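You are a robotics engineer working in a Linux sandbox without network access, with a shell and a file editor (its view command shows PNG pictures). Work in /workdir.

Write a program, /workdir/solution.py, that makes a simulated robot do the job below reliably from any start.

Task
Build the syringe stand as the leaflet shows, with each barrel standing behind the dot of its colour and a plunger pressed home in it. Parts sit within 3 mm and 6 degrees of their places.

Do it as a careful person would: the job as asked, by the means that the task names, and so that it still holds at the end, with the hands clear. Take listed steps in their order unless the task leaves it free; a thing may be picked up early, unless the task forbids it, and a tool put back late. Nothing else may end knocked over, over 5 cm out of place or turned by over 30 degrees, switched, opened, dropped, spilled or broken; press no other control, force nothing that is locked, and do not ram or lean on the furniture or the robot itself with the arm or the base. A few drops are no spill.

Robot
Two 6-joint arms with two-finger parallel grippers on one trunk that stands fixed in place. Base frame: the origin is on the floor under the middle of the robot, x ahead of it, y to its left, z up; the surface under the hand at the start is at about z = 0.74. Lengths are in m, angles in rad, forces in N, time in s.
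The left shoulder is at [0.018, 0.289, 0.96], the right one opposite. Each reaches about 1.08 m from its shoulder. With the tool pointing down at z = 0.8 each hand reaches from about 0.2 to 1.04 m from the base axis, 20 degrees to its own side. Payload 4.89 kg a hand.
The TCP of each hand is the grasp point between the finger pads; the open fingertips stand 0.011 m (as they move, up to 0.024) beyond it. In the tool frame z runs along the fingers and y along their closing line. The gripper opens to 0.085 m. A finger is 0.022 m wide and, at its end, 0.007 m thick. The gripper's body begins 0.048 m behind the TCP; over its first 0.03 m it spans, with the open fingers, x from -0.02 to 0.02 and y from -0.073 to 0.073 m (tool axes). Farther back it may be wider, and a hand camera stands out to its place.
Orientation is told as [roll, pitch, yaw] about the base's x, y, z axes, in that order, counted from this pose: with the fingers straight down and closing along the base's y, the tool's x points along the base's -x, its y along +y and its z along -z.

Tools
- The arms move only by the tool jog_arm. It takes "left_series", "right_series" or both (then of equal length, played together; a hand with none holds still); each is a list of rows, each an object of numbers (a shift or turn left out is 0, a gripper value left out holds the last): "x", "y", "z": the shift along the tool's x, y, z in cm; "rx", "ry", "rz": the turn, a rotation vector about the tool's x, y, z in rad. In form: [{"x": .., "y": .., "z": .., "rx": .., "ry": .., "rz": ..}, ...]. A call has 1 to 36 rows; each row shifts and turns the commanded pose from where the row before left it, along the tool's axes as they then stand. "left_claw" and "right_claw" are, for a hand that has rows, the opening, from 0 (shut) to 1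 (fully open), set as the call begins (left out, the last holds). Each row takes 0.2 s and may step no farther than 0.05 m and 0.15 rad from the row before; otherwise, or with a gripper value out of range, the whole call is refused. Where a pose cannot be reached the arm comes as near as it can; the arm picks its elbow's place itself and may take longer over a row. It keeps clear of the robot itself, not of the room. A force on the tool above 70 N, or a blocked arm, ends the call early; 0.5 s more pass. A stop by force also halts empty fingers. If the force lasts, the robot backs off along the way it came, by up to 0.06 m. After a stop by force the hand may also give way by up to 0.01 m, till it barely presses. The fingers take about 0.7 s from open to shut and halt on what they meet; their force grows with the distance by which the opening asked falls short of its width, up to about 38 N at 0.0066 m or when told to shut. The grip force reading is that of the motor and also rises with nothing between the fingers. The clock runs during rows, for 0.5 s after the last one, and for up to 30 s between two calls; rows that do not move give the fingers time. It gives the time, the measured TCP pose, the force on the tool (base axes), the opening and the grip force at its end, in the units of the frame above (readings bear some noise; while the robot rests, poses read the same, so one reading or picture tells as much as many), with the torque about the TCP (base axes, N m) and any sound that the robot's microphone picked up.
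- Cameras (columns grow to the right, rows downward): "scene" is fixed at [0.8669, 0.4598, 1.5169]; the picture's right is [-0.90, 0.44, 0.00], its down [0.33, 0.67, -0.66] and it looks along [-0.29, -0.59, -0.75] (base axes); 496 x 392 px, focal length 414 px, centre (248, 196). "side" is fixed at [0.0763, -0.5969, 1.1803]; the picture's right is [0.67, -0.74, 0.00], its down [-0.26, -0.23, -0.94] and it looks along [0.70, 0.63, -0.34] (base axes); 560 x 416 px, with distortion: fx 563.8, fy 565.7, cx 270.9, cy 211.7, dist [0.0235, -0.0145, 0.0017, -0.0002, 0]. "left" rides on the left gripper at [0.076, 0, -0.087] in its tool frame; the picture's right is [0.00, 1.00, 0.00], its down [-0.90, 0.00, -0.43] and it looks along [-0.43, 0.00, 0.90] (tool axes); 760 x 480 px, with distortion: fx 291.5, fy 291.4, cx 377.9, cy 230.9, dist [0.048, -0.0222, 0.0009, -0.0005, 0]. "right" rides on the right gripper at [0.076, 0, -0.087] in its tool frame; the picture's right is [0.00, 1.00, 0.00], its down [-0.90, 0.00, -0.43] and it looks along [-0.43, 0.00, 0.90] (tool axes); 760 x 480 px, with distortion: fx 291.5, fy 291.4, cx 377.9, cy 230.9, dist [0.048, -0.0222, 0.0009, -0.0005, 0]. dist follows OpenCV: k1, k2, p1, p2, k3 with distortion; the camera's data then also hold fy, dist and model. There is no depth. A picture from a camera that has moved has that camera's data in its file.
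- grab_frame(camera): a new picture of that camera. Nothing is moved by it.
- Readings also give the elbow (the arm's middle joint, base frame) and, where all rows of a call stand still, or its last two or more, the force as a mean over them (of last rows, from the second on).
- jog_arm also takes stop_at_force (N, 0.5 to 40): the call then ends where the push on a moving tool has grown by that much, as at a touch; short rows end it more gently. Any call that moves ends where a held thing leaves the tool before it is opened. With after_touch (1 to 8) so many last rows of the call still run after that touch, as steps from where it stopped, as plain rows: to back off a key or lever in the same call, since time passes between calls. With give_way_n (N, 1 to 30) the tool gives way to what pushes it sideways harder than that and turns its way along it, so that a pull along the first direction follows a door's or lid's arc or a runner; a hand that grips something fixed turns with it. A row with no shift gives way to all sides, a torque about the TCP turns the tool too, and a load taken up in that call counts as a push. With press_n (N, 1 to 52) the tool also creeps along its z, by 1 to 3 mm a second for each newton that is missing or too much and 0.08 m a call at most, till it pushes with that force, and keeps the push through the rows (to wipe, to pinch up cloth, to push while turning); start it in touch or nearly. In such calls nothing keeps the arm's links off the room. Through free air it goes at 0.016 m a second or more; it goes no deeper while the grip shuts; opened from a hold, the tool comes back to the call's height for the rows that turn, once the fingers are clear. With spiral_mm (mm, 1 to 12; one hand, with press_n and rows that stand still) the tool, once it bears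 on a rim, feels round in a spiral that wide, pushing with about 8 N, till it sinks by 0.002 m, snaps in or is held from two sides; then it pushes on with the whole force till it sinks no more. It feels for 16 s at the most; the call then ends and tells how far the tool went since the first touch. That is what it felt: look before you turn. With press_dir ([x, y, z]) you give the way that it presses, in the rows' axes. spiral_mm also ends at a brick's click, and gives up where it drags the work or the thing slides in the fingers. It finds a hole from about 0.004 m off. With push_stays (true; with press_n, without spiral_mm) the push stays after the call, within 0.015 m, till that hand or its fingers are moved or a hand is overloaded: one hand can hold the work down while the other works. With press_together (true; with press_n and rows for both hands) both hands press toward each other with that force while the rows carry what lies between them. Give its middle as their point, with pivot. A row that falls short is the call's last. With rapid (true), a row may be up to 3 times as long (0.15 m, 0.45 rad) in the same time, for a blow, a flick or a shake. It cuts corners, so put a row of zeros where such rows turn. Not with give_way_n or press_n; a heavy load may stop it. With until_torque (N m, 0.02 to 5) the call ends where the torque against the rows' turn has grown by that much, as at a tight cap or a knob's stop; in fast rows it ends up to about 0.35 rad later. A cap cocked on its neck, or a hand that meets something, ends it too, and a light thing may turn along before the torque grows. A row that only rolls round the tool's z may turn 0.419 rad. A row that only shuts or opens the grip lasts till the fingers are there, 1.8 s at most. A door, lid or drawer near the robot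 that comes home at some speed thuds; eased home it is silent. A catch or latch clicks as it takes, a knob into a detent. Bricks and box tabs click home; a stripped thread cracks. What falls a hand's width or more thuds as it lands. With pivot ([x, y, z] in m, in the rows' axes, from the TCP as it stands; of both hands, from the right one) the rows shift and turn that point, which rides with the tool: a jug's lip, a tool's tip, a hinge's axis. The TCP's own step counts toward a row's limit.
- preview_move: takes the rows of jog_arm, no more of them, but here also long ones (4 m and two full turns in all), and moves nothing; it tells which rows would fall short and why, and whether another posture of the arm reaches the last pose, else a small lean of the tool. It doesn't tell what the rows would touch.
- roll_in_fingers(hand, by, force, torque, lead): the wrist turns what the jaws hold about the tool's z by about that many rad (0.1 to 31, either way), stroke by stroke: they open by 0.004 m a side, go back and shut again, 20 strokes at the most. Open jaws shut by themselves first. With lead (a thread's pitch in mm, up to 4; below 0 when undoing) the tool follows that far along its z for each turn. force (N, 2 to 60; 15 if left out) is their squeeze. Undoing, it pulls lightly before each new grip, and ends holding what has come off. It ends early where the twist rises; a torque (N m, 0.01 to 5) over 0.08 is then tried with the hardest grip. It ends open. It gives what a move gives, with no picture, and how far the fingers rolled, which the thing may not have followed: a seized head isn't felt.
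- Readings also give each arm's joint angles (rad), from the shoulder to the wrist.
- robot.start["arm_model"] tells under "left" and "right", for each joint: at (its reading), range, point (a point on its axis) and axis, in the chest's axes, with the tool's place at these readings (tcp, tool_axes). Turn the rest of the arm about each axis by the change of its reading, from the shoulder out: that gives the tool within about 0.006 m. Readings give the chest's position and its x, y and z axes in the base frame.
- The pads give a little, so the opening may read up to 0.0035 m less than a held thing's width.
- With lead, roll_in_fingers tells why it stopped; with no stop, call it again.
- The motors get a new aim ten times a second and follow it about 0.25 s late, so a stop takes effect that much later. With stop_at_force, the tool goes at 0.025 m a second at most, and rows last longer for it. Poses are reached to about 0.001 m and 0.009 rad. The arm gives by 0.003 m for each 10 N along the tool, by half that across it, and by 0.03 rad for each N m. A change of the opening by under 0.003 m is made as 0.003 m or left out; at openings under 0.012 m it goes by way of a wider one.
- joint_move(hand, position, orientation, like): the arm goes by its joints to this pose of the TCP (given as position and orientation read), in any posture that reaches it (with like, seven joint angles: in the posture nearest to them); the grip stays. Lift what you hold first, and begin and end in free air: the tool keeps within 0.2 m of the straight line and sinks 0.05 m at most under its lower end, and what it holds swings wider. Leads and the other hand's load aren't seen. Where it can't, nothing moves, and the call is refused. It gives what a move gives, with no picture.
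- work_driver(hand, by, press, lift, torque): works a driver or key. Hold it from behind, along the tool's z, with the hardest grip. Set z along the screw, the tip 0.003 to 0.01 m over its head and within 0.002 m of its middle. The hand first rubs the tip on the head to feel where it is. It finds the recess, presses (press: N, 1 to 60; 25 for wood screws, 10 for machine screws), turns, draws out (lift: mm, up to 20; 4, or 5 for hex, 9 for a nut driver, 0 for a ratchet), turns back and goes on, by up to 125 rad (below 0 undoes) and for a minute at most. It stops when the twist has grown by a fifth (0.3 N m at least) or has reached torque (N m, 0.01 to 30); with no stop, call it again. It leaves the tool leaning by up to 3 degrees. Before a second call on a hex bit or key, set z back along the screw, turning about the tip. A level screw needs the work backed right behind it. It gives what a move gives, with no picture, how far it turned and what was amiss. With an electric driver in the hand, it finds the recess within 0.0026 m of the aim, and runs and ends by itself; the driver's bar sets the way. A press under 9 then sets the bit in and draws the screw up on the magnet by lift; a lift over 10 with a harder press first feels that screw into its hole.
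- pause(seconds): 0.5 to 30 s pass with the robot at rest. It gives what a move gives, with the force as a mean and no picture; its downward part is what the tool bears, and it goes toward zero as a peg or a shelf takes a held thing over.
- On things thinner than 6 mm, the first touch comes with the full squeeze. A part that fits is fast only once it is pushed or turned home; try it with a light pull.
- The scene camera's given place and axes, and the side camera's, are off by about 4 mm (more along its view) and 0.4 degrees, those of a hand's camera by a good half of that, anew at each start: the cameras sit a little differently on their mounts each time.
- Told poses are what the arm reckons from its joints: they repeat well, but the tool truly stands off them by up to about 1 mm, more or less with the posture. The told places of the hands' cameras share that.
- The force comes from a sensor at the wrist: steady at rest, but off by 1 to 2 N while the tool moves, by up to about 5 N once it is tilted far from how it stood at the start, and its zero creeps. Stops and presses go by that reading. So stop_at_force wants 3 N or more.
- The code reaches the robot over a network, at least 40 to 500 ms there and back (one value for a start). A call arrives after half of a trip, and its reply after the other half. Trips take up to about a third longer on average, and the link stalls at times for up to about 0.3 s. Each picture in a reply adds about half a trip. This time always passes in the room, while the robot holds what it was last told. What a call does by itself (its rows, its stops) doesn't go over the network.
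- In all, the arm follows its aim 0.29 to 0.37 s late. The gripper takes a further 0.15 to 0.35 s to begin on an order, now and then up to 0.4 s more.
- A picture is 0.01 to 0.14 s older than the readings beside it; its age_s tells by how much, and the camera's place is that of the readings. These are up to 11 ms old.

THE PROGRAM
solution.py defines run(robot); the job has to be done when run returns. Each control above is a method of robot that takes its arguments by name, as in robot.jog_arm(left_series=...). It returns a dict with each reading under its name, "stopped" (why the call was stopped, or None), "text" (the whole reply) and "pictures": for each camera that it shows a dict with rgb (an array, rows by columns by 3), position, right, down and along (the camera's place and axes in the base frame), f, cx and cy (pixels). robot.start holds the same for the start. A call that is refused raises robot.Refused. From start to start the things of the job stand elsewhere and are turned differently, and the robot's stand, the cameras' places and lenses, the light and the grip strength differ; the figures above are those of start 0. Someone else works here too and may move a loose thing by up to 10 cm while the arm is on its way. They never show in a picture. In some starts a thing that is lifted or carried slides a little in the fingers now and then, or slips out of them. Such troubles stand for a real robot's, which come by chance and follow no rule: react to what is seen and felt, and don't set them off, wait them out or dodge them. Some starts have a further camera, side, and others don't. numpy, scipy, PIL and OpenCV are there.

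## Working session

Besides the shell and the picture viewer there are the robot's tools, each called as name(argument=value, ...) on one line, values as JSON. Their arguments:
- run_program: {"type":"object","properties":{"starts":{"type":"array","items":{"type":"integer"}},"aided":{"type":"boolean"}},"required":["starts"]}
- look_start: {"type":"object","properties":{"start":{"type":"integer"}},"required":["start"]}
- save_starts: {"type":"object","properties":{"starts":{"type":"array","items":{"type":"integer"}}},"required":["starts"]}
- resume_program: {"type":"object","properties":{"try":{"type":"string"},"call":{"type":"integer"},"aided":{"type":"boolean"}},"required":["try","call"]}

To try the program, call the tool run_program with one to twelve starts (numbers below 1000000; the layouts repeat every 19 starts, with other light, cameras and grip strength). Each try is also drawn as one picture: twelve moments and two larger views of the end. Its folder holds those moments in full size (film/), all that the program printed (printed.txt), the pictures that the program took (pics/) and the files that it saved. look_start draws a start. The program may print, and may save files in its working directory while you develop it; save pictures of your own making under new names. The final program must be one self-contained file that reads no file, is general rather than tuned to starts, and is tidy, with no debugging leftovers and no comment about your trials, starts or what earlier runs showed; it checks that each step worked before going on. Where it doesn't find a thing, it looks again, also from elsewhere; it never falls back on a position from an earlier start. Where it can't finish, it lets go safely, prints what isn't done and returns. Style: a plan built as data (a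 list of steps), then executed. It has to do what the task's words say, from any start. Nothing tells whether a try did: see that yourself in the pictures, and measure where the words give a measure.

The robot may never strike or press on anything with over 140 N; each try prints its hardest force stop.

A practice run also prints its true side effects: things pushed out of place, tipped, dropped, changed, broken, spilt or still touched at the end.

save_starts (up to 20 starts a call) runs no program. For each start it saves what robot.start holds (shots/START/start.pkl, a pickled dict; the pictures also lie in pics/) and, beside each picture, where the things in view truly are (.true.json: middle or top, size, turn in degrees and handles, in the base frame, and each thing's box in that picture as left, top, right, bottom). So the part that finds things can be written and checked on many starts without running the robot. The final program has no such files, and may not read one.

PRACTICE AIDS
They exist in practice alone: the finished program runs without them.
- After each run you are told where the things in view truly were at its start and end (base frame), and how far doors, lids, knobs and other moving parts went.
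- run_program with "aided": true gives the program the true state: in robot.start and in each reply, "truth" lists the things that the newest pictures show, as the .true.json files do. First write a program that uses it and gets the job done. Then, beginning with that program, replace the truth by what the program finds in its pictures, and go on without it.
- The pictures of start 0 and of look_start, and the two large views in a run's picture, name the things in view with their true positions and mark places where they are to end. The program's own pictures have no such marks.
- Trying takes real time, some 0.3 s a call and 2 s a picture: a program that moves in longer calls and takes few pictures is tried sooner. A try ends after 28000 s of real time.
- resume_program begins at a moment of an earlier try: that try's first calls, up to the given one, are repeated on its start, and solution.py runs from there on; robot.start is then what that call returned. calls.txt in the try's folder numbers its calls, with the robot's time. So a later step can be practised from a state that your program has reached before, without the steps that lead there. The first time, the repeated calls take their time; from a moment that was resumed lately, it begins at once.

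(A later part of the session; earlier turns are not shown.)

```bash
cd /workdir && cat dev/src/60_hand.py dev/src/70_workplace.py
```

```text
# ---------------------------------------------------------------------------------------------------- moving a hand

class Setback(Exception):
    """Something did not go as planned; the work is taken up again from what is then seen."""


class Hand:
    """One arm with its gripper and camera. The rows of a call count from the commanded pose, so that is tracked."""

    def __init__(self, robot, side, readings):
        self.robot, self.side, self.readings = robot, side, readings
        self.sign = 1 if side == "left" else -1
        self.arm = Arm(robot.start["arm_model"][side], np.array(robot.start["chest position"]))
        self.arm_error, self.mount_error = np.zeros(3), np.eye(4)
        self.pose = self.aim = self.told_pose()
        self.mount = inverse(self.pose) @ camera_pose(robot.start["pictures"][side])
        self.middle = 0.0           # where the fingers meet along the tool's y, as the camera sees it
        self.other = self.load = self.table_tone = None
        self.sounds, self.slipped = [], False

    def told_pose(self):
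        return tool_pose(self.arm_error + self.readings[self.side + "_position"], self.readings[self.side + "_orientation"])

    def correct(self, by):
        """Counts all poses of this arm as shifted from now on."""
        self.arm_error, self.pose, self.aim = self.arm_error + by, shifted(self.pose, by), shifted(self.aim, by)

    @property
    def opening(self):
        return self.readings[self.side + "_opening"]

    @property
    def holds_load(self):
        return self.opening > 0.65 * GRIP_WIDTH[self.load.kind] and not self.slipped

    @property
    def load_solids(self):
        return placed_solids(self.load.kind, self.load.place) if self.load else []

    def rods(self, pose):
        """The whole arm at this tool pose as (start, end, radius), for the other hand to keep away from."""
        return self.arm.posture(pose)[1] + [(pose[:3, 3], backed(pose, self.arm.tool)[:3, 3], 0.07)]

    def solids(self, pose):
        """What the other hand's camera may see of this arm."""
        neck = [(backed(pose, 0.095)[:3, 3], backed(pose, self.arm.tool + 0.05)[:3, 3], 0.045),
                (*carry(pose, [(0.03, 0, -0.115), (0.1, 0, -0.095)]), 0.02)]
        return gripper_solids(pose, self.opening) + [rod_solid(*rod) for rod in neck + self.arm.posture(pose)[1]]

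    def look(self):
        picture = self.robot.grab_frame(camera=self.side)["pictures"][self.side]
        self.pose = shifted(camera_pose(picture), self.arm_error) @ inverse(self.mount)
        view = View(picture, self, gripper_solids(self.pose, self.opening) + self.other.solids(self.other.pose))
        if self.table_tone is None:
            self.table_tone = table_tone(view)
        return view

    def follow(self, poses, opening=None, **options):
        """Plays one row for each pose; tells why the motion was stopped, if it was."""
        if opening is not None:
            options[self.side + "_claw"] = float(np.clip(opening / FULL_OPENING, 0, 1))
        for first in range(0, len(poses), 36):
            way = [self.aim] + poses[first:first + 36]
            steps = [inverse(a) @ b for a, b in zip(way, way[1:])]
            rows = [dict(zip(("x", "y", "z", "rx", "ry", "rz"),
                             [*map(float, step[:3, 3] * 100), *map(float, Rotation.from_matrix(step[:3, :3]).as_rotvec())]))
                    for step in steps]
            try:
                reply = self.robot.jog_arm(**{self.side + "_series": rows}, **options)
            except self.robot.Refused as refusal:
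                raise Setback(f"a move of the {self.side} hand was refused: {refusal}") from refusal
            self.readings.update(reply)
            self.sounds.append(str(reply.get("heard")))
            self.pose, stopped = self.told_pose(), reply["stopped"] or ""
            self.aim = self.pose if "measured one" in stopped else nearest_on_way(way, self.pose) if stopped else way[-1]
            self.slipped = "left the tool" in stopped
            if self.load and not self.holds_load:
                raise Setback(f"the {self.load.name} has slipped out")
            if stopped:
                return stopped
        return None

    def move(self, *goals, last=-UP, step=0.04, **options):
        """Goes through free air. The arm lands most exactly after short rows, so the way ends in such along `last`."""
        for _ in range(2):
            way = [self.aim]
            for goal in (*goals[:-1], shifted(goals[-1], -0.006 * last)):
                way += between(way[-1], goal, step, 0.14) + [goal]
            stopped = self.follow(way[1:-1] + between(way[-1], goals[-1], 0.003, 0.14) + [goals[-1]], **options)
            distance, turn = apart(self.pose, self.aim), turn_between(self.pose, self.aim)
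            self.aim, goals = frame(self.pose[:3, 3], (self.pose if turn > 0.012 else self.aim)[:3, :3]), goals[-1:]
            if stopped or distance > 0.02:
                break
            if distance < 0.004 and turn < 0.03:
                return
        raise Setback(f"the {self.side} hand did not get where it should: {stopped or 'it fell short'}")

    def feel(self, *goals, force, step=0.004):
        """Goes on until the push has grown by the force; tells whether it has."""
        return bool(self.follow(along([self.aim, *goals], step, 0.05), stop_at_force=force))

    def feel_round(self, force):
        """Presses what it holds downward and circles until it sinks into its hole."""
        self.press_down([self.aim] * 3, press_n=force, spiral_mm=2)

    def press_along(self, way, force):
        self.press_down([self.aim] * 3 + between(self.aim, shifted(self.aim, way), 0.003, 1), press_n=force)

    def press_down(self, poses, **options):
        self.follow(poses, press_dir=[float(k) for k in -self.aim[2, :3]], **options)
        self.aim = self.pose

    def jaws(self, opening):
        """Sets the opening and waits until the fingers are at rest."""
        self.follow([self.aim] * 4, opening)
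        for _ in range(3):
            if abs(self.opening - opening) < 0.003 or self.readings[self.side + "_gripper_force"] > 12:
                break
            self.follow([self.aim] * 2, opening)


def nearest_on_way(way, pose):
    """After a stop the commanded pose lies on the way, as far along as the tool got."""
    nearest = min([way[0]] + along(way, 0.0005, 0.01), key=lambda p: apart(p, pose) + 0.05 * turn_between(p, pose))
    return nearest if apart(nearest, pose) < 0.003 and turn_between(nearest, pose) < 0.03 else pose


# ---------------------------------------------------------------------------------------------------- finding one's way

PARTS = ("post", "rail", "barrel", "plunger")
STILL_THERE = 0.52                  # the least merit of a thing that has stayed in its place
# Poses of the left hand, which the right one mirrors: position, tilt, heading.
PARKED = (((0.38, 0.36, 1.06), 0, 0), ((0.66, 0.42, 1.1), 0, -10), ((0.24, 0.42, 1.06), -10, 20))
OVERVIEWS = ((((0.46, 0.24, 1.13), 22, -8), ((0.62, 0.20, 1.13), 20, -25)),
             (((0.42, 0.38, 1.15), 28, -20), ((0.70, 0.30, 1.17), 10, -55)))
CALIBRATION = ((10, -10), (0, -70), (0, 60), (40, -25), (25, 20))
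CLOSE_LOOKS = ((25, 25), (5, -45), (35, 75), (45, -5), (45, 40))


def mirrored(hand, position, tilt, heading):
    return tool_pose(np.multiply(position, (1, hand.sign, 1)), (0, -tilt * DEG, hand.sign * heading * DEG))


def kit():
    """The things to be found, in groups: one that stands on the table, and what it bears."""
    groups = [[Thing(kind, np.eye(4))] for kind in ("base", "block", "block", "rest", "leaflet")]
    for block in groups[1:3]:
        block += [Thing(kind, level(*place), block[0]) for kind, *place in BLOCK_SLOTS]
    groups[3].append(Thing("rail", level(0, 0, REST_HEIGHT), groups[3][0]))
    return groups


class Workplace:
    """The two hands, what is known of the things, and the ways to move among them and to look at them."""

    def __init__(self, robot):
        readings = dict(robot.start)
        self.hands = left, right = [Hand(robot, side, readings) for side in ("left", "right")]
        left.other, right.other = right, left
        self.things, self.lost, self.holes = [], [], {}
        self.base = self.area = None
        self.sides, self.anchor = (-0.65, 0.65), np.eye(4)

    def all(self, *kinds):
        return [thing for thing in self.things if thing.kind in kinds]

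    def group(self, thing):
        return [thing] + [other for other in self.things if other is not thing and other.rides_on(thing)]

    def room(self, *without, rods=()):
        return Room([thing for thing in self.things if thing not in without], self.sides, rods)

    # ------------------------------------------------------------------------------------------------ getting about

    def lifted_clear(self, hand, pose, extra=0.0):
        low = lowest(pose, hand_solids(round(hand.opening, 3)) + hand.load_solids)
        return raised(pose, max(0, CLEAR_HEIGHT + extra - low))

    def route(self, hand, goal, other_at):
        """The corners of a free way to the goal, if there is one. Longer ways lead over the tops of the parts."""
        room = self.room(hand.load, rods=hand.other.rods(other_at))

        def gap(pose):
            spare, links = hand.arm.posture(pose)
            return min(room.gap(pose, hand.opening, hand.load_solids), room.arm_gap(pose, links)) if spare > 0.003 else -1

        def over(pose, extra, back):
            inward = (hand.arm.shoulder - pose[:3, 3]) * (1, 1, 0)
            return shifted(self.lifted_clear(hand, pose, extra), back * inward / np.linalg.norm(inward))

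        ways = [[goal]] if apart(hand.aim, goal) < 0.03 else []
        ways += [[over(hand.aim, extra, back * (k & 1)), over(goal, extra, back * (k >> 1)), goal]
                 for extra in (0, 0.05, 0.14) for back, k in ((0, 0), (0.04, 1), (0.04, 2), (0.04, 3), (0.12, 3))]
        ways += [[way[0], shifted(between(*way[:2], apart(*way[:2]) / 2 + 1e-4, 9)[0], (0, hand.sign * out, 0)), *way[1:]]
                 for out in (0.06, 0.14) for way in ways[-15::5]]
        first, last, best = gap(hand.aim), gap(goal), (-0.003, None)
        for way in ways if last > 0 else ():
            worst = np.inf
            for pose in along([hand.aim] + way, 0.012, 0.1):
                needed = min(0.012, first + apart(pose, hand.aim) / 8, last + apart(pose, goal) / 8)
                worst = min(worst, gap(pose) - needed)
                if worst < best[0]:
                    break
            if worst > -0.0005:
                return way
            best = max(best, (worst, way), key=lambda entry: entry[0])
        return best[1]

    def travel(self, hand, goal, last=-UP):
        """Takes the hand to the goal, and gently where that lies among the parts. An idle hand in the way goes aside."""
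        other, way = hand.other, self.route(hand, goal, hand.other.aim)
        for place in (mirrored(other, *pose) for pose in PARKED if not other.load):
            if way is None and (aside := self.route(other, place, hand.aim)) and (way := self.route(hand, goal, place)):
                other.move(*aside)
        if way is None:
            raise Setback(f"there is no free way for the {hand.side} hand")
        if len(way) > 1 and way[-2][2, 3] > goal[2, 3] + 0.01 and self.lifted_clear(hand, goal)[2, 3] > goal[2, 3]:
            hand.move(*way[:-1])
            hand.move(goal, last=last, step=0.005, stop_at_force=7)
        else:
            hand.move(*way, last=last)

    def park(self, hand):
        self.travel(hand, mirrored(hand, *PARKED[0]))

    def vantage(self, hand, tool, point):
        """A pose, turned like the tool pose, at which the hand is clear of the parts and its camera sees the point."""
        pose, (_, pitch, heading) = self.lifted_clear(hand, tool, 0.007), tool_angles(tool)
        ahead, eye = np.array([np.cos(heading), np.sin(heading), 0]), (pose @ hand.mount)[:3, 3]
        back = np.clip((eye[2] - point[2]) * np.tan(min(7 * DEG - pitch, 70 * DEG)) - (point - eye) @ ahead, 0, 0.1)
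        room, inward = self.room(hand.load), (hand.arm.shoulder - point) * (1, 1, 0)
        if hand.load and hand.load.kind == "rail":      # it would hide what lies right under it
            pose = shifted(pose, 0.075 * pose[:3, 1] * np.sign(pose[:3, 1] @ inward))
        for inset, share, lift in itertools.product((0, 0.03, 0.06, 0.1, 0.15, 0.2), (1, 0.5, 0), (0, 0.06, 0.12)):
            goal = shifted(pose, inset * inward - share * back * ahead + lift * UP)
            gap, reach = room.margins(hand.arm, [(goal, max(hand.opening, 0.05))], hand.load_solids)
            if gap > 0.01 and reach > 0.015:
                return goal
        return None

    def stand_off(self, hand, tool, point):
        goal = self.vantage(hand, tool, point)
        if goal is None:
            raise Setback(f"the {hand.side} hand has no place to look from")
        if hand.other.aim[2, 3] < 1.0 and not hand.other.load:
            self.park(hand.other)
        self.travel(hand, goal)

    # ------------------------------------------------------------------------------------------------ looking round

    def overview(self, poses):
        views = []
        for pose, hand in itertools.product(poses, self.hands):
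            if not hand.load:
                self.travel(hand, mirrored(hand, *pose))
                views.append(hand.look())
        return views

    def survey(self):
        """Finds all things and reads their colours."""
        views = []
        for hand in self.hands:
            hand.move(raised(hand.aim, max(0, 1.08 - hand.aim[2, 3])), last=UP)
        for poses in OVERVIEWS:
            self.things, missing = [], []
            views += self.overview(poses)
            self.area = table_top(views)
            self.sides = GROUND[self.area > 0, 1].min() - 0.08, GROUND[self.area > 0, 1].max() + 0.08
            for group in kit():
                found = search(views, group, self.things, self.area, (group[0].kind == "leaflet", 0))
                (self.things if found else missing).extend(group)
            if not missing:
                break
        if any(thing.kind != "leaflet" for thing in missing):
            raise Setback(f"the {missing[0].name} was not found")
        self.base, barrels = self.things[0], self.all("barrel")
        colours, _ = best_match(np.array([[shows(views, barrel, self.things, c) for c in COLOURS] for barrel in barrels]))
        for barrel, colour in zip(barrels, colours):
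            barrel.colour = colour
        close, places = [], []
        for hand in self.hands:
            close += self.calibrate(hand)
            places.append(self.base.pose[:3, 3])
        agreed = np.r_[np.mean(places, axis=0)[:2], TABLE]
        self.base.place = frame(agreed, self.base.pose[:3, :3])
        for hand, place in zip(self.hands, places):
            hand.correct(agreed - place)
        colours, agreement = best_match(dot_colours(close, self.base, self.things))
        if agreement < 0.3:
            raise Setback("the dots on the base could not be read")
        self.holes = dict(zip(colours, BARREL_HOLES))
        for thing in self.all("block", "rest", "leaflet"):
            fit(views, self.group(thing), self.things, thing.pose, on_table(4, 1))

    def calibrate(self, hand):
        """Finds how the camera sits on the hand, from pictures of the base taken from several sides."""
        views, middle = [], carry(self.base.pose, SLAB * UP)
        for tilt, heading in CALIBRATION:
            self.stand_off(hand, mirrored(hand, middle * (1, hand.sign, 1), tilt, heading), middle)
            views.append(hand.look())
        hand.mount_error = np.eye(4)
        fit(views, [self.base], self.things, self.base.pose, on_table(6, 2))
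        fit(views, [self.base], self.things, self.base.pose, on_table(3, 1), calibrate=True)
        if min(fit([view], [self.base], self.things, self.base.pose, on_table(0.3, 0.1) / 3, strict=True) for view in views) < 0.35:
            hand.mount_error = np.eye(4)
            raise Setback("the base did not stay where it was")
        return views

    def close_views(self, point):
        """Pictures of a spot from two sides, as far as they can be had, taken by the nearer free hand."""
        hand = min((hand for hand in self.hands if not hand.load), key=lambda hand: -hand.sign * point[1])
        if hand.opening < 0.07:
            hand.jaws(FULL_OPENING)
        views = []
        for tool in (mirrored(hand, point * (1, hand.sign, 1), *slant) for slant in CLOSE_LOOKS):
            if len(views) < 2 and self.vantage(hand, tool, point) is not None:
                self.stand_off(hand, tool, point)
                views.append(hand.look())
        return views

    def measure(self, views, thing, spread, pivot=None):
        """Measures anew where a thing is; tells whether the pictures show it about where it was."""
        place, pivot = thing.place, frame(thing.middle) if pivot is None else pivot
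        group = [member for member in self.group(thing) if not member.in_barrel]
        found = fit(views, group, self.things, pivot, spread) * shows(views, thing, self.things) ** 0.25 > STILL_THERE
        thing.place = thing.place if found else place
        return found

    def measure_standing(self, views, part):
        """The same for a part in a block or in the stand, with the play that it has there."""
        if part.in_barrel:
            return covers_bore(views, part, self.things)
        lean, turn = (0.4 if part.kind == "rail" else 1.5) * DEG, {"barrel": 7, "rail": 0.5}.get(part.kind, 0) * DEG
        spread = np.array([0.0007, 0.0007, 0.002 if part.holder is self.base else 0.0005, lean, lean, turn])
        return self.measure(views, part, spread, part.pose @ frame(min(0.03, LENGTH[part.kind] / 2) * UP))

    def track(self, views, thing, spread=None):
        if not (self.measure_standing(views, thing) if spread is None else self.measure(views, thing, spread)):
            if thing.kind in PARTS:
                self.lose(thing)
            raise Setback(f"the {thing.name} is not where it was")

    # ------------------------------------------------------------------------------------------------ finding again

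    def lose(self, part):
        self.things.remove(part)
        self.lost.append(part)

    def take_stock(self):
        """Looks for what has been moved or dropped, from other places too if need be."""
        views = []
        for poses in OVERVIEWS:
            views += self.overview(poses)
            missing = [thing for thing in self.all("base", "block", "leaflet") if not self.find_again(views, thing)]
            for part in list(self.lost):
                self.seek(views, part)
            if not self.lost and all(thing.kind == "leaflet" for thing in missing):
                break

    def find_again(self, views, thing):
        group = self.group(thing)
        near = self.area * within(0.2, thing.middle)
        return (self.measure(views, thing, on_table(4, 1.5))
                or search(views, group, [other for other in self.things if other not in group], near, thing.pose[:2, 1]))

    def seek(self, views, part):
        """Looks for a lost part where it last stood, then wherever its colour shows."""
        self.lost.remove(part)
        self.things.append(part)
        found = False
        try:
            found = self.find_standing(views, part) or self.find_loose(views, part)
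        finally:
            if not found:
                self.lose(part)

    def find_standing(self, views, part):
        if part.stand:
            part.stands.insert(0, (part.holder, part.place))
        for part.holder, part.place in part.stands:
            close = part.stand and shows(views, part, self.things) > FOUND and self.close_views(part.middle)
            if close and self.measure(close, part.stand, on_table(3, 1)) and self.measure_standing(close, part):
                return True
        part.put(part.pose, None)
        return False

    def find_loose(self, views, part):
        known, area, merit = [thing for thing in self.things if thing is not part], self.area, 0
        found = [(merit, part.place)]
        for _ in range(4):
            spot, _, contrast = likely_line(views, part, known, area)
            if contrast < 0.08:
                break
            if len(close := self.close_views(spot)) == 2:
                found += self.fit_loose(close, part, *likely_line(close, part, known, within(0.04, spot))[:2])
            merit, part.place = max(found, key=lambda entry: entry[0])
            if merit > 0.68:
                break
            area = area * (1 - within(0.035, spot))
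        return merit > 0.5

    def fit_loose(self, views, part, middle, direction):
        """The merit and the place of a part that lies along a line, one way round and the other."""
        for sense in (1, -1):
            part.put(pose_along(part.kind, middle, sense * direction), None)
            for spread in ((0.004, 4 * DEG), (0.0015, 2 * DEG)):
                spread = np.repeat(spread, 3) * (1, 1, 1, 1, 1, 4 if part.kind == "barrel" else 1)
                quality = fit(views, [part], self.things, frame(middle, part.pose[:3, :3]), spread, strict=True)
            yield quality * shows(views, part, self.things) ** 0.5, part.place

    # ------------------------------------------------------------------------------------------------ two views

    def watch(self, hand, tool, seat):
        """Takes the idle hand to where its camera sees the seat from the side while this hand works there."""
        watcher, point = hand.other, np.r_[seat[:2, 3], TABLE + 0.11]
        room = self.room(hand.load, rods=[rod for pose in (hand.aim, tool, raised(tool, 0.09), self.lifted_clear(hand, tool))
                                          for rod in hand.rods(pose)])
        in_way = [solid for thing in self.things if thing is not hand.load for solid in thing.solids]
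        in_way += hand.solids(raised(tool, 0.06))
        sights = [carry(seat, grid([0], [0], spaced(0.04, 0.16, 0.01))), carry(self.base.pose, patches("base") + 0.002 * UP)]

        def cost(pose, least=0.02):
            eye, gaze = (pose @ watcher.mount)[:3, 3], backed(pose, -0.1)[:3, 3] - pose[:3, 3]
            gap, reach = room.margins(watcher.arm, [(pose, FULL_OPENING)])
            if gap < least or reach < least or turn_between(pose, watching(watcher, point, point - eye)) > 9 * DEG:
                return np.inf
            hidden = sum(np.mean(first_hit(eye, points - eye, in_way) < 1) for points in sights)
            return 1.5 * np.cos(np.arctan2(gaze[1], gaze[0]) - tool_angles(tool)[2]) ** 2 + hidden + 4 * np.linalg.norm(point - eye)

        options = [watching(watcher, point, distance * tool_pose((0, 0, 0), (0, -slant * DEG, heading * DEG))[:3, 2])
                   for distance in (0.33, 0.39, 0.47) for slant in (50, 38) for heading in range(-150, 151, 15)]
        staying = cost(watcher.aim) - 0.3
        for price, pose in sorted(((cost(pose), pose) for pose in options), key=lambda option: option[0]):
            if price >= staying:
                break
            if way := self.route(watcher, pose, hand.aim):
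                watcher.move(*way)
                break
        if np.isinf(cost(watcher.aim, 0.015)):
            raise Setback(f"the {watcher.side} hand has no place to watch from")
        if watcher.opening < 0.07:
            watcher.jaws(FULL_OPENING)

    def first_views(self, hand):
        """The watcher measures the base. The arms disagree a little, so its picture is then anchored on as much of the
        stand as the working hand sees."""
        own, side = hand.look(), hand.other.look()
        self.track([side], self.base, on_table(4, 1.5))
        watched = self.base.pose
        self.measure([own], self.base, on_table(1.5, 0.4))
        self.anchor = side.correction = self.base.pose @ inverse(watched)
        return [own, side]

    def views(self, hand):
        """New pictures from both hands, the watcher's anchored as before."""
        own, side = hand.look(), hand.other.look()
        side.correction = self.anchor
        self.track([own, side], self.base, on_table(1.5, 0.5))
        return [own, side]

    def measure_load(self, hand, views):
        """Measures how the part lies between the fingers; it may have slid there or swung round the grip."""
        part, held, found = hand.load, hand.load.pose, []
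        across, axis = hand.pose[:3, 1], held[:3, 2]
        pivot = frame(backed(hand.pose, -0.012)[:3, 3],
                      Rotation.align_vectors([axis, across], [UP, (0, 1, 0)], (10, 1))[0].as_matrix())
        spread = np.array([0.002, 0.001, 0.003, 0.5 * DEG, 3 * DEG, (0.5 if part.kind == "rail" else 1.5) * DEG])
        near = [(0, 0), (0.005, 0), (0, -7), (0, 7)]
        far = [(0.002, swing * side) for swing in range(14, 64, 7) for side in (-1, 1)]
        if part.kind == "post":                         # held at its middle, it only slides
            spread[4], near, far = 0.7 * DEG, near[:2], [(0.01, 0), (0.015, 0), (0.02, 0)]
        for guesses in (near, far):
            for slide, swing in guesses:
                part.put(pivot @ nudge([0, 0, -slide, 0, swing * DEG, 0]) @ inverse(pivot) @ held, hand)
                fit(views, [part], self.things, pivot, spread * (2, 1, 2, 1, 1, 1))
                merit = fit(views, [part], self.things, pivot, spread / 2, strict=True) ** 2 * shows(views, part, self.things) ** 0.5
                found.append((merit * (1 if slide or swing else 1.1), part.place))
            merit, part.place = max(found, key=lambda entry: entry[0])
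            if merit > 0.66:
                break
        if merit < 0.2:
            part.put(held, hand)
            raise Setback(f"the {part.name} cannot be made out in the hand")
        hand.middle = (part.place[:3, 3] + part.place[:3, 2] * carry(inverse(part.pose), pivot[:3, 3])[2])[1]


def watching(hand, point, sight):
    """The tool pose at which the hand's camera sees the point along the line of sight, well clear of the fingers."""
    tool = tool_pose((0, 0, 0), (0, 10 * DEG - np.arctan2(np.hypot(*sight[:2]), -sight[2]), np.arctan2(sight[1], sight[0])))
    return shifted(tool, point - sight - (tool @ hand.mount)[:3, 3])
```

```bash
cd /workdir && cat dev/src/80_job.py dev/src/90_plan.py; cat dev/hooks.py dev/drops.py dev/lg.sh
```

```text
# ---------------------------------------------------------------------------------------------------- the skills

SQUARE = 3.5 * DEG                  # how far a flange may be turned from the line of the rail
PRESS_POINT = (0.010, 0, 0.0235)    # the edge of the shut fingertips, in the tool frame


@dataclass(eq=False)
class Step:
    """Something to do with a part whose seat lies so far along the base, once some other steps are done."""
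    action: str
    part: Thing
    hole: float = 0.0
    after: tuple = ()
    done: bool = False
    setbacks: int = 0

    def __str__(self):
        return f"{self.action.replace('_', ' ')} the {self.part.name}"


class Builder(Workplace):
    """What the hands can do with the parts. Each action checks its result and raises Setback if that is amiss."""

    def __init__(self, robot):
        super().__init__(robot)
        self.chance = np.random.default_rng(0)

    def whim(self, step):
        """A random cost, so that a step that has failed is tried in another way."""
        return self.chance.uniform(0, 0.4 * step.setbacks)

    def seat(self, step):
        return self.base.pose @ level(step.hole, HOLE_ROW, SEATED[step.part.kind])

    def mate(self, step):
        """The part that this one goes into: the rail for a barrel, a barrel for a plunger."""
        return step.after[0].part if step.part.kind in ("barrel", "plunger") else None

    def mouth(self, step):
        """The seat, shifted by the play that the rail or the barrel has taken."""
        seat, mate = self.seat(step), self.mate(step)
        if mate is None:
            return seat
        if mate.kind == "barrel":
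            offset = carry(mate.pose, LENGTH["barrel"] * UP) - seat[:3, 3]
        else:
            offset = min(carry(mate.pose, grid(BARREL_HOLES, [0], [0])) - seat[:3, 3], key=np.linalg.norm) / 2
        return shifted(seat, offset * (1, 1, 0))

    def settled(self, step, pose):
        """The holder and the place of the part when it is built in at this pose. A plunger follows its barrel."""
        if step.part.kind == "plunger":
            return self.mate(step), frame((SEATED["plunger"] - SEATED["barrel"]) * UP)
        return self.base, inverse(self.base.pose) @ pose

    def offset(self, step):
        """How far the part is beside its place, and how far over it."""
        offset = step.part.middle - carry(self.seat(step), LENGTH[step.part.kind] / 2 * UP)
        return np.hypot(*offset[:2]), offset[2]

    def sits(self, step):
        """Whether the part is in its place; a plunger may still stand high."""
        beside, over = self.offset(step)
        tilt = (1.5 if step.part.kind == "rail" else 4) * DEG
        return beside < 0.0035 and (over < 0.003 or step.part.kind == "plunger") and lean_of(step.part.pose) < tilt

    def skew(self, part):
        return wrap(yaw_of(part.pose) - yaw_of(self.base.pose), np.pi)

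    # ------------------------------------------------------------------------------------------------ taking and leaving

    def take_hold(self, hand, part, grip, width):
        """Looks at the part from above and from close by, and shuts the fingers on it."""
        stand = part.stand or part
        self.stand_off(hand, part.pose @ grip, np.r_[part.middle[:2], min(part.middle[2], TABLE + SLAB)])
        hand.jaws(width + JAW_PLAY[part.kind])
        views = [hand.look()]
        self.track(views, stand, on_table(4, 1.5 if stand.kind not in RODS else 5))
        self.travel(hand, backed(part.pose @ grip, APPROACH), last=(part.pose @ grip)[:3, 2])
        views.append(hand.look())
        self.track(views[1:], stand, on_table(1, 0.3 if stand.kind not in RODS else 2))
        if stand is not part:
            self.track(views, part)
        tool = part.pose @ grip @ frame((0, -hand.middle, 0))
        blocked = hand.feel(backed(tool, APPROACH - 0.005), tool, force=8) and apart(hand.pose, tool) > 0.004
        if not blocked:
            hand.jaws(0)
        if blocked or abs(hand.opening - width) > 0.004:
            if hand.opening < 0.004:
                part.put(part.pose, None)
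            hand.jaws(width + JAW_PLAY[part.kind])
            hand.move(backed(tool, APPROACH), last=-tool[:3, 2], step=0.01)
            self.lose(part)
            raise Setback(f"the fingers {'met something on their way to' if blocked else 'did not close on'} the {part.name}")

    def fetch(self, hand, part, grip):
        self.take_hold(hand, part, grip, GRIP_WIDTH[part.kind])
        out = part.pose[:3, 2] if lean_of(part.pose) < 30 * DEG else UP
        depth = (ENTRY if part.stand is self.base else DRAW_OUT)[part.kind]
        part.stands = [(part.holder, part.place)] if part.stand else []
        part.put(part.pose, hand)
        hand.load = part
        hand.move(shifted(hand.aim, (depth + 0.01) * out), last=out, step=0.015)

    def release(self, hand, pose, holder, way):
        part, hand.load = hand.load, None
        hand.jaws(GRIP_WIDTH[part.kind] + 0.7 * JAW_PLAY[part.kind])
        part.put(pose, holder)
        hand.move(*way, last=-hand.aim[:3, 2], step=0.006)

    def lay_down(self, hand, step):
        """Lays the part on a free spot of the table, from where it can be taken up in a better way."""
        part, room = hand.load, self.room(hand.load)
        length = part.place[:3, 0 if part.kind == "rail" else 2]
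        spots = GROUND[::20, ::20][cv2.erode(self.area, np.ones((61, 61)), borderValue=0)[::20, ::20] > 0]
        options = []
        for spot, heading in itertools.product(spots, range(-120, 121, 30)):
            tool = tool_pose((*spot, 0), (0, np.arctan(length[2] / length[0]), heading * DEG))
            tool = raised(tool, TABLE + 0.003 - lowest(tool, hand_solids(round(hand.opening, 3)) + hand.load_solids))
            free = box_gap(room.points * (1, 1, 0) + TABLE * UP, placed_solids(part.kind, tool @ part.place))
            if free > 0.03 and hand.arm.posture(tool)[0] > 0.03:
                cost = heading_cost(hand.arm, tool, part.kind) + 2 * apart(tool, hand.aim) - 15 * min(free, 0.1)
                options.append((cost + self.whim(step), tool))
        tools = [tool for _, tool in sorted(options, key=lambda option: option[0])[:40]
                 if np.isfinite(risk(*room.margins(hand.arm, [(tool, 0.03), (raised(tool, 0.04), 0.03)])))]
        if not tools:
            raise Setback(f"there is no place for the {part.name} on the table")

        def lying(tool):
            return Thing(part.kind, raised(tool @ part.place, TABLE - lowest(tool @ part.place, SOLIDS[part.kind])))

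        tool = next((tool for tool in tools[:12] if choose_grip(self.hands, room, lying(tool), self.seat(step))[0]), tools[0])
        self.travel(hand, raised(tool, 0.01))
        hand.feel(raised(tool, -0.008), force=3, step=0.002)
        part.stands = []
        self.release(hand, lying(tool).pose, None, [backed(raised(hand.aim, 0.002), APPROACH)])
        self.look_after(part)

    def drag(self, step):
        """Presses on a part that no grip fits round, and draws it toward more room with the shut fingertips."""
        part = step.part
        hand, tool, way = choose_drag(self.hands, self.room(part), part, lambda: self.whim(step))
        if part.stand or hand is None:
            self.lose(part)
            raise Setback(f"no grip on the {part.name} has room")
        grip = inverse(part.pose) @ tool
        self.stand_off(hand, tool, part.middle)
        self.track([hand.look()], part, on_table(3, 3))
        hand.jaws(0)
        tool = part.pose @ grip
        self.travel(hand, raised(tool, 0.008))
        if hand.feel(raised(tool, -0.005), force=4, step=0.002):
            hand.press_along(way, force=4)
        hand.move(raised(hand.aim, 0.03), last=UP, step=0.01)
        self.look_after(part)

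    def look_after(self, part):
        """Finds a part that has just been left lying."""
        self.lose(part)
        self.seek(self.close_views(part.middle), part)

    # ------------------------------------------------------------------------------------------------ building in

    def build_in(self, step):
        part = step.part
        if part.holder not in self.hands and part not in self.lost and (part.in_barrel or self.sits(step)):
            part.holder, part.place = self.settled(step, part.pose)
            return
        hand = self.pick_up(step)
        self.bring(hand, step)
        for attempt in range(4):
            self.line_up(hand, step)
            if self.insert(hand, step, attempt):
                return self.let_go(hand, step)
            hand.move(raised(hand.aim, ENTRY[part.kind] + HOVER - self.offset(step)[1]), last=UP, step=0.015)
            self.measure_load(hand, self.views(hand))
        raise Setback(f"the {part.name} does not go in")

    def pick_up(self, step):
        """Gets the part into a hand, held so that it can be built in."""
        part = step.part
        if part.holder in self.hands and part not in self.lost:
            if step.setbacks % 3 and self.seated_tool(part.holder, step, required=False) is not None:
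                return part.holder
            self.lay_down(part.holder, step)
        for _ in range(4):
            if part in self.lost:
                raise Setback(f"the {part.name} cannot be found")
            hand, grip = self.grip_for(step, self.seat(step))
            if hand:
                self.fetch(hand, part, grip)
                return hand
            hand, grip = self.grip_for(step, None)
            if hand:
                self.fetch(hand, part, grip)
                self.lay_down(hand, step)
            else:
                self.drag(step)
        raise Setback(f"no grip on the {part.name} has room")

    def grip_for(self, step, seat):
        """A hand and a grip for the part. A loose post or rail is alike both ways up."""
        part = step.part
        for _ in range(2):
            hand, grip = choose_grip(self.hands, self.room(part), part, seat, lambda: self.whim(step))
            if hand or part.holder or part.kind not in ("post", "rail"):
                break
            part.place = part.place @ nudge([0, 0, LENGTH[part.kind], np.pi, 0, 0])
        return hand, grip

    def seated_tool(self, hand, step, required=True):
        """The tool pose at which the part, held as it is, would sit in its place."""
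        grip, mouth = inverse(hand.load.place), self.mouth(step)
        cost, turn = placing_risk(hand.arm, self.room(hand.load), hand.load.kind, mouth, grip, slack=0.003)
        if np.isfinite(cost):
            return mouth @ level(0, 0, 0, turn) @ grip
        if required:
            raise Setback(f"the {hand.load.name} cannot be built in as it is held")

    def bring(self, hand, step):
        tool = self.seated_tool(hand, step)
        step.part.stands.append(self.settled(step, tool @ step.part.place))
        self.stand_off(hand, tool, np.r_[self.seat(step)[:2, 3], TABLE + SLAB])
        self.watch(hand, tool, self.seat(step))
        views = self.first_views(hand)
        if self.mate(step):
            self.track(views, self.mate(step))
        self.measure_load(hand, views)

    def line_up(self, hand, step):
        """Holds the part upright just over its place, as both cameras see it."""
        for attempt in range(4):
            hover = raised(self.seated_tool(hand, step), ENTRY[step.part.kind] + HOVER)
            if attempt and apart(hover, hand.pose) < 0.003 and turn_between(hover, hand.pose) < 0.6 * (1 + attempt) * DEG:
                return
            watching_from = hand.other.aim
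            self.travel(hand, hover)
            if hand.other.aim is not watching_from:
                raise Setback("the watching hand had to make way")
            self.measure_load(hand, self.views(hand))

    def insert(self, hand, step, attempt):
        """Lowers the part into its place; tells whether it went in far enough to be let go. A post and the rail are
        set right down; the others drop the last bit, since the fingers have no room lower down."""
        part, drops = hand.load, step.part.kind in ("barrel", "plunger")
        height = release_height(part.kind, inverse(part.place))
        aside = (self.mouth(step)[:3, 3] - carry(part.pose, 0.029 * (part.kind == "barrel") * UP)) * (1, 1, 0)
        goal = shifted(hand.aim, aside + (height - self.offset(step)[1] - 0.003 * (not drops)) * UP)
        if not hand.feel(shifted(hand.aim, aside - 0.003 * UP), goal, force=4, step=0.0025) and drops:
            return True
        if part.kind == "post" and self.offset(step)[1] > 0.003:
            hand.feel(goal, force=11, step=0.0006)
        if self.offset(step)[1] > height + 0.003 and (part.kind == "post" or attempt > 1):
            hand.feel_round(8 if part.kind == "post" else 4)
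        self.measure_load(hand, self.views(hand))
        beside, over = self.offset(step)
        return beside < 0.005 and over < height + (0.008 if drops else 0.003)

    def let_go(self, hand, step):
        part = hand.load
        holder, place = self.settled(step, self.mouth(step) @ level(0, 0, 0, yaw_of(part.pose) - yaw_of(self.base.pose)))
        self.release(hand, holder.pose @ place, holder, way_out(part.kind, hand.aim))
        self.track(self.views(hand), part)
        if not (part.in_barrel or self.sits(step)):
            self.lose(part)
            raise Setback(f"the {part.name} does not sit right")

    # ------------------------------------------------------------------------------------------------ finishing

    def inspect(self, step):
        """Looks at the stand from above and measures the barrels and plungers in it."""
        views = self.close_views(carry(self.base.pose, (0, HOLE_ROW, 0.07)))
        self.track(views, self.base, on_table(4, 1.5))
        for part in self.all("barrel", "plunger"):
            if part.stand is self.base:
                self.track(views, part)

    def square(self, step):
        """Turns a barrel until its flange lies along the rail."""
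        part = step.part
        if abs(self.skew(part)) < SQUARE:
            return
        room = self.room(*(thing for thing in self.all("barrel", "plunger") if apart(thing.pose, part.pose) < 0.04))
        options = []
        for hand, (cost, grip, width) in itertools.product(self.hands, turning_grips()):
            tools = [part.pose @ level(0, 0, 0, -share * self.skew(part)) @ grip for share in (0, 0.5, 1)]
            stations = [(backed(tool, back), width + JAW_PLAY["barrel"]) for tool in tools for back in (0, APPROACH)]
            cost += heading_cost(hand.arm, tools[0], "rail") + risk(*room.margins(hand.arm, stations + [(tools[0], width)]))
            options.append((cost + self.whim(step), hand, grip, width))
        cost, hand, grip, width = min(options, key=lambda option: option[0])
        if np.isinf(cost):
            raise Setback(f"no grip on the {part.name} has room")
        self.take_hold(hand, part, grip, width)
        turned = part.pose @ level(0, 0, 0, -self.skew(part))
< truncated lines 295-300 >
...part)) > SQUARE:
            raise Setback(f"the flange of the {part.name} is still askew")

    def press(self, step):
        """Presses a plunger home with the shut fingertips."""
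        top, room = carry(step.part.pose, LENGTH["plunger"] * UP), self.room(step.part, step.after[0].after[0].part)
        options = []
        for hand, tilt, heading in itertools.product(self.hands, (30, 40, 20), range(-60, 61, 15)):
            tool = aimed(top, tilt * DEG, heading * DEG, 0) @ frame(np.negative(PRESS_POINT))
            cost = (abs(tilt - 30) / 30 + heading_cost(hand.arm, tool, "plunger") + 2 * abs(top[1] - hand.arm.shoulder[1])
                    + risk(*room.margins(hand.arm, [(tool, 0.0), (raised(tool, 0.03), 0.0)])))
            options.append((cost + self.whim(step), hand, tool))
        _, hand, tool = min(options, key=lambda option: option[0])
        grip = inverse(step.part.pose) @ tool
        self.stand_off(hand, tool, np.r_[top[:2], TABLE + SLAB])
        views = [hand.look()]
        self.track(views, self.base, on_table(4, 1.5))
        self.track(views, step.part)
        hand.jaws(0)
        tool = step.part.pose @ grip @ frame((0, -hand.middle, 0))
        self.travel(hand, raised(tool, 0.0095))
        hand.sounds.clear()
        touched = hand.feel(raised(tool, -0.006), force=16 + 4 * step.setbacks, step=0.001)
        over = carry(hand.pose, PRESS_POINT)[2] - self.seat(step)[2, 3] - LENGTH["plunger"]
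        hand.move(raised(hand.aim, 0.025), last=UP)
        if not ("snap" in "".join(hand.sounds) or touched and abs(over) < 0.002 and step.setbacks > 1):
            raise Setback("the plunger did not snap home")

    # ------------------------------------------------------------------------------------------------ setbacks

    def get_clear(self):
        """Lifts both hands from among the parts and takes them aside."""
        for hand in self.hands:
            if hand.load and not hand.holds_load:
                hand.load.put(hand.load.pose, None)
                self.lose(hand.load)
                hand.load = None
            if self.lifted_clear(hand, hand.aim)[2, 3] > hand.aim[2, 3] + 0.002:
                hand.follow(between(hand.aim, self.lifted_clear(hand, hand.aim), 0.015, 0.1))
        for hand in sorted(self.hands, key=lambda hand: hand.load is not None):
            self.park(hand)

    def recover(self):
        self.get_clear()
        self.take_stock()


# ---------------------------------------------------------------------------------------------------- the plan

MOST_SETBACKS = 8                   # at any one step


def make_plan(builder):
    """The steps in the leaflet's order. Parts that stand in front in their block are taken first."""
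    def right_to_left(holes):
        return sorted(holes, key=lambda x: carry(builder.base.pose, (x, 0, 0))[1])

    posts = sorted(builder.all("post"), key=lambda post: post.pose[1, 3])
    posts = [Step("build_in", post, hole) for post, hole in zip(posts, right_to_left(POST_HOLES))]
    rail = Step("build_in", builder.all("rail")[0], after=tuple(posts))
    barrels = sorted(builder.all("barrel"), key=lambda barrel: barrel.place[1, 3])
    barrels = {builder.holes[barrel.colour]: Step("build_in", barrel, builder.holes[barrel.colour], (rail,)) for barrel in barrels}
    plungers = sorted(builder.all("plunger"), key=lambda plunger: (plunger.holder.pose[1, 3], plunger.place[1, 3]))
    holes = np.array(right_to_left(BARREL_HOLES))[[1, 0, 2, 3]]
    plungers = [Step("build_in", plunger, hole, (barrels[hole],)) for plunger, hole in zip(plungers, holes)]

    def truing():
        return [Step("inspect", builder.base, after=(rail,))] + [Step("square", s.part, s.hole, (s,)) for s in barrels.values()]

    return [*posts, rail, *barrels.values(), *truing(), *plungers, *(Step("press", s.part, s.hole, (s,)) for s in plungers), *truing()]


def next_step(plan, hands):
    """The first step that can be done. Among its like, one whose part is in a hand or that has failed less comes first."""
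    ready = [step for step in plan if not step.done and step.setbacks < MOST_SETBACKS and all(s.done for s in step.after)]
    alike = itertools.takewhile(lambda step: (step.action, step.part.kind) == (ready[0].action, ready[0].part.kind), ready)
    return min(alike, key=lambda step: (step.part.holder not in hands, step.setbacks // 2), default=None)


def reopen(plan, builder):
    """Steps whose part is out of its place have to be done again, and so has all that follows from them."""
    for step in plan:
        if step.action == "build_in" and (step.part in builder.lost or step.part.stand is not builder.base):
            step.done = False
        step.done &= all(other.done for other in step.after)


def attempt(what, action, *arguments):
    try:
        action(*arguments)
    except Setback as setback:
        print(f"Setback while trying to {what}: {setback}.")
        return False
    return True


def run(robot):
    builder = Builder(robot)
    if not any(attempt("find the parts", builder.survey) for _ in range(4)):
        print("Nothing is done: the parts were not found.")
        return
    plan = make_plan(builder)
    while step := next_step(plan, builder.hands):
        step.done = attempt(step, getattr(builder, step.action), step)
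        if not step.done:
            step.setbacks += 1
            any(attempt("look round", builder.recover) for _ in range(3))
            reopen(plan, builder)
        if step.setbacks == MOST_SETBACKS and step.part.holder in builder.hands:
            attempt(f"lay down the {step.part.name}", builder.lay_down, step.part.holder, step)
    attempt("take the hands away", builder.get_clear)
    undone = [str(step) for step in plan if not step.done]
    print("Not done: " + ", ".join(undone) + "." if undone else "The stand is built.")


# ======================================================================== dev hooks
import pickle, time, traceback, functools
NAMES={'base':'syringe stand base','block':'drying block','rail':'stand rail','post':'stand post','barrel':'syringe barrel','plunger':'syringe plunger','rest':'rail rest'}
class D: shots=[]; truth={}; log=open('log.txt','w'); job=None; step=''; where=[]; now=0; calls=0; fits=[]; mute=0
def L(*a): print('%6.1f %3d'%(D.now,D.calls),*a,file=D.log,flush=True)
def mid(t): return carry(t.pose,(0,0,{'base':.018,'block':.018,'rest':.006}.get(t.kind,LENGTH.get(t.kind,0)/2)))
def true_of(t):
    m=[u for u in D.truth.get('now',[]) if u['name']==NAMES.get(t.kind)]
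    return min(m,key=lambda u:np.linalg.norm(u['centre']-mid(t))) if m else None
def err(t):
    u=true_of(t)
    if u is None: return ''
    e=mid(t)-u['centre']; s='err %5.1f %5.1f %5.1f'%tuple(e*1e3)
    b=D.job.base
    if t.kind in PARTS and b is not None and true_of(b) is not None and np.linalg.norm(mid(t)-mid(b))<.3: s+=' rel %5.1f %5.1f %5.1f'%tuple((e-mid(b)+true_of(b)['centre'])*1e3)
    if t.kind in('base','block','rail','barrel'): s+=' dyaw %.1f'%(wrap(yaw_of(t.pose)-u['yaw']*DEG,np.pi)/DEG)
    if t.kind in PARTS: s+=' lean %.1f/%s'%(lean_of(t.pose)/DEG,u['tilt'])
    return s
class Spy:
    def __init__(s,r): s.r=r; s.start=r.start; s.Refused=r.Refused
    def __getattr__(s,k):
        f=getattr(s.r,k)
        def g(**kw):
            rep=f(**kw); D.calls+=1; D.now=rep.get('time',D.now) or D.now
            if k=='grab_frame' and 'truth' in rep:
                D.truth[kw['camera']]=(D.calls,rep['truth'])
                D.truth['now']=list({(u['name'],tuple(u['centre'])):u for side in('left','right') if side in D.truth and D.truth[side][0]>=D.calls-1 for u in D.truth[side][1]}.values())
            if rep.get('stopped') or rep.get('heard'):
                side='left' if 'left_series' in kw else 'right'
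                L('      *',str(rep.get('stopped'))[15:].replace('the force on the tool changed by as much as was asked','F').replace("; the commanded pose now lies on the row's line, as far along as the tool got",'')[:90],rep.get('heard') or '',rep.get(side+'_force'),rep.get(side+'_position'))
            return rep
        return g
def wrapm(cls,name,after=None,before=None):
    f=getattr(cls,name)
    @functools.wraps(f)
    def g(self,*a,**k):
        if before: before(self,*a,**k)
        D.where.append(name)
        try:
            r=f(self,*a,**k)
        except Setback as e:
            if not getattr(e,'told',0): e.told=1; L('!!!!',name,e,'fits',np.round(D.fits[-3:],2))
            raise
        finally: D.where.pop()
        if after: after(self,r,*a,**k)
        return r
    setattr(cls,name,g)
_fit=fit
def fit(*a,**k):
    q=_fit(*a,**k); D.fits.append(q); return q
_shows=shows
def shows(*a,**k):
    q=_shows(*a,**k); D.fits.append(q); return q
def qs(): return 'q %.2f c %.2f'%tuple(D.fits[-2:])
def shot(h,v):
    th=D.job.things
    D.shots.append(dict(tag='/'.join(D.where),step=D.step,side=h.side,call=D.calls,pic=D.pic,tool=h.pose,opening=h.opening,other=(h.other.pose,h.other.opening),truth=D.truth.get(h.side,(0,[]))[1],time=D.now,
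        mount_error=h.mount_error,arm_error=h.arm_error,table_tone=h.table_tone,anchor=D.job.anchor,solids=[(s.pose,s.half,s.round) for s in v.robot_solids],
        things=[(t.kind,t.colour,t.pose,th.index(t.holder) if isinstance(t.holder,Thing) else (t.holder.side if t.holder else None)) for t in th]))
_vi=View.__init__
def vi(self,picture,*a): D.pic=picture; _vi(self,picture,*a)
View.__init__=vi
wrapm(Hand,'look',lambda h,v:shot(h,v))
def ang(p): return '%.3f %.3f %.3f'%tuple(p[:3,3])+' r%.0f t%.0f h%.0f'%tuple(tool_angles(p)/DEG*(1,-1,1))
wrapm(Workplace,'survey',lambda s,r:[L('  ',t.name,err(t)) for t in s.all('base','block','rest','leaflet')])
wrapm(Workplace,'calibrate',lambda s,r,h:L('  calib',h.side,np.round(D.fits[-7:],2),np.round(h.mount_error[:3,3]*1e3,1),err(s.base)))
wrapm(Workplace,'measure',lambda s,r,v,t,*a:L('    track',''.join(x.hand.side[0] for x in v),t.name,qs(),err(t),'skew %.1f'%(s.skew(t)/DEG) if t.kind=='barrel' and t.holder is s.base else '','' if r else 'MISSING'))
wrapm(Workplace,'track')
_cb=covers_bore
def covers_bore(*a):
    r=_cb(*a); L('    bore',r); return r
def ml(s,r,h,v):
    L('    load',len(D.fits)-D.n0,'q',np.round(np.array(D.fits[D.n0:]).reshape(-1,3)[:4,1:].ravel(),2),'moved %.1f %.1f'%(apart(D.p0,h.load.pose)*1e3,turn_between(D.p0,h.load.pose)/DEG),err(h.load),'op',h.opening,'mid %.1f'%(h.middle*1e3))
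def mlb(s,h,v): D.n0=len(D.fits); D.p0=h.load.pose
wrapm(Workplace,'measure_load',ml,mlb)
wrapm(Workplace,'watch',lambda s,r,h,*a:L('    watch',ang(h.other.aim)))
wrapm(Workplace,'seek',lambda s,r,v,p:L('  sought',p.name,'LOST' if p in s.lost else err(p),np.round(p.middle,3),np.round(D.fits[-6:],2)))
for n in('first_views','views','travel','stand_off','overview','close_views'): wrapm(Workplace,n)
wrapm(Builder,'take_hold',lambda s,r,h,p,g,*a:L('  fetched op',h.opening),lambda s,h,p,g,*a:L('  fetch',h.side,ang(p.pose@g),'ahead %.1f'%(1e3*np.linalg.norm(g[:2,3])/max(np.linalg.norm(g[:2,2]),1e-3))))
wrapm(Builder,'insert',lambda s,r,h,st,a:L('  insert',r,ang(h.pose),'height %.1f'%((st.part.pose[2,3]-s.seat(st)[2,3])*1e3)))
_ll=likely_line
def likely_line(*a):
    r=_ll(*a); L('    line',np.round(r[0],3),np.round(r[1],2),'%.2f'%r[2]); return r
wrapm(Hand,'press_along',lambda h,r,w,**k:L('    dragged',h.side,ang(h.pose),np.round(w,3)))
wrapm(Hand,'feel_round',None,lambda h,f:L('    spiral'))
def stepb(s,st): D.step=str(st); L('==',st,st.hole)
for n in ('build_in','square','press','inspect'):
    if hasattr(Builder,n): wrapm(Builder,n,None,stepb)
for n in ('bring','line_up','let_go','recover','lay_down','take_stock','drag'):
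    if hasattr(Builder,n): wrapm(Builder,n,None,(lambda n:lambda s,*a,**k:L('  '+n))(n))
D.setbacks=0; D.most=7
_attempt=attempt
def attempt(*a):
    r=_attempt(*a); D.setbacks+=not r
    if D.setbacks>D.most: raise RuntimeError('too many setbacks')
    return r
_init=Builder.__init__
def init(self,robot): D.job=self; _init(self,robot)
Builder.__init__=init
_run=run
def verdict(robot):
    T={}
    for c in('scene','left','right'):
        for u in robot.grab_frame(camera=c).get('truth',[]): T[u['name'],tuple(u['centre'])]=u
    T=list(T.values()); B=[u for u in T if u['name']==NAMES['base']]
    if not B: return
    b=level(*B[0]['centre'][:2],TABLE,B[0]['yaw']*DEG); out=[]; ok=True
    for kind,holes in(('post',POST_HOLES),('rail',(0,)),('barrel',BARREL_HOLES),('plunger',BARREL_HOLES)):
        for x in holes:
            c=carry(b,(x,HOLE_ROW,SEATED[kind]+LENGTH[kind]/2)); m=[u for u in T if u['name']==NAMES[kind]]
            if not m: out.append('?'); continue
            u=min(m,key=lambda u:np.linalg.norm(u['centre']-c)); d=np.linalg.norm(u['centre']-c)*1e3; y=wrap(u['yaw']*DEG-yaw_of(b),np.pi)/DEG if kind in('rail','barrel') else 0
            ok&=bool(d<3 and abs(y)<6 and min(u['tilt'],180-u['tilt'])<6); out.append('%s%.1f'%(kind[:2],d)+('/%.0f'%y if kind=='barrel' else ''))
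    print('VERDICT',ok,' '.join(out)); L('VERDICT',ok,' '.join(out))
def run(robot):
    robot=Spy(robot)
    try: _run(robot)
    except Exception as e:
        open('trace.txt','w').write(traceback.format_exc()); L('CRASH',repr(e)[:200]); print('CRASH',D.step,repr(e)[:200])
    finally:
        for s in D.shots: s['pic']=dict(s['pic'])
        pickle.dump(D.shots,open('shots.pkl','wb')); verdict(robot); L('cpu %.0f'%time.process_time())


# forced drops (dev): open the fingers at random moments of some steps
D.most=12; D.plan=None; D.nb=0
_follow=Hand.follow
def follow(self,poses,opening=None,**o):
    if D.plan is None:
        r=np.random.default_rng(int(abs(np.sum(self.robot.start['pictures']['scene']['rgb'][::50,::50].astype(int)))))
        D.plan={int(k):[r.choice(['lift','carry','carry','hover']),r.random()] for k in (r.integers(1,3),3,r.integers(4,8),r.integers(8,12))}; L('drops',D.plan)
    p=D.plan.get(D.nb)
    if p and self.load and opening is None:
        w=D.where; ph='lift' if 'fetch' in w else 'carry' if 'bring' in w else 'hover' if 'line_up' in w else ''
        if ph==p[0] and len(poses)>2:
            del D.plan[D.nb]; k=1+int(p[1]*(len(poses)-1)); _follow(self,poses[:k],**o); L('  DROP',ph,self.load.name,np.round(self.load.middle,3)); print('forced drop',ph,self.load.name)
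            z=[dict(x=0.)]*3
            self.robot.jog_arm(**{self.side+'_series':z,self.side+'_claw':float(GRIP_WIDTH[self.load.kind]+.008)/FULL_OPENING}); self.robot.jog_arm(**{self.side+'_series':z,self.side+'_claw':0.})
            poses=poses[k:]
    return _follow(self,poses,opening,**o)
Hand.follow=follow
wrapm(Builder,'fetch')
_bi=Builder.build_in; D.seen=[]
def build_in(self,step):
    if step not in D.seen: D.seen.append(step)
    D.nb=D.seen.index(step)+1; return _bi(self,step)
Builder.build_in=build_in
#!/bin/sh
# lg.sh run [from-line] : compact log
cut -c1-${W:-175} /workdir/runs/$1/log.txt | grep -v 'track r. base\|track l. base\|  bring\|  let_go\|  line_up' | sed -n "${2:-8},${3:-\$}p"
```

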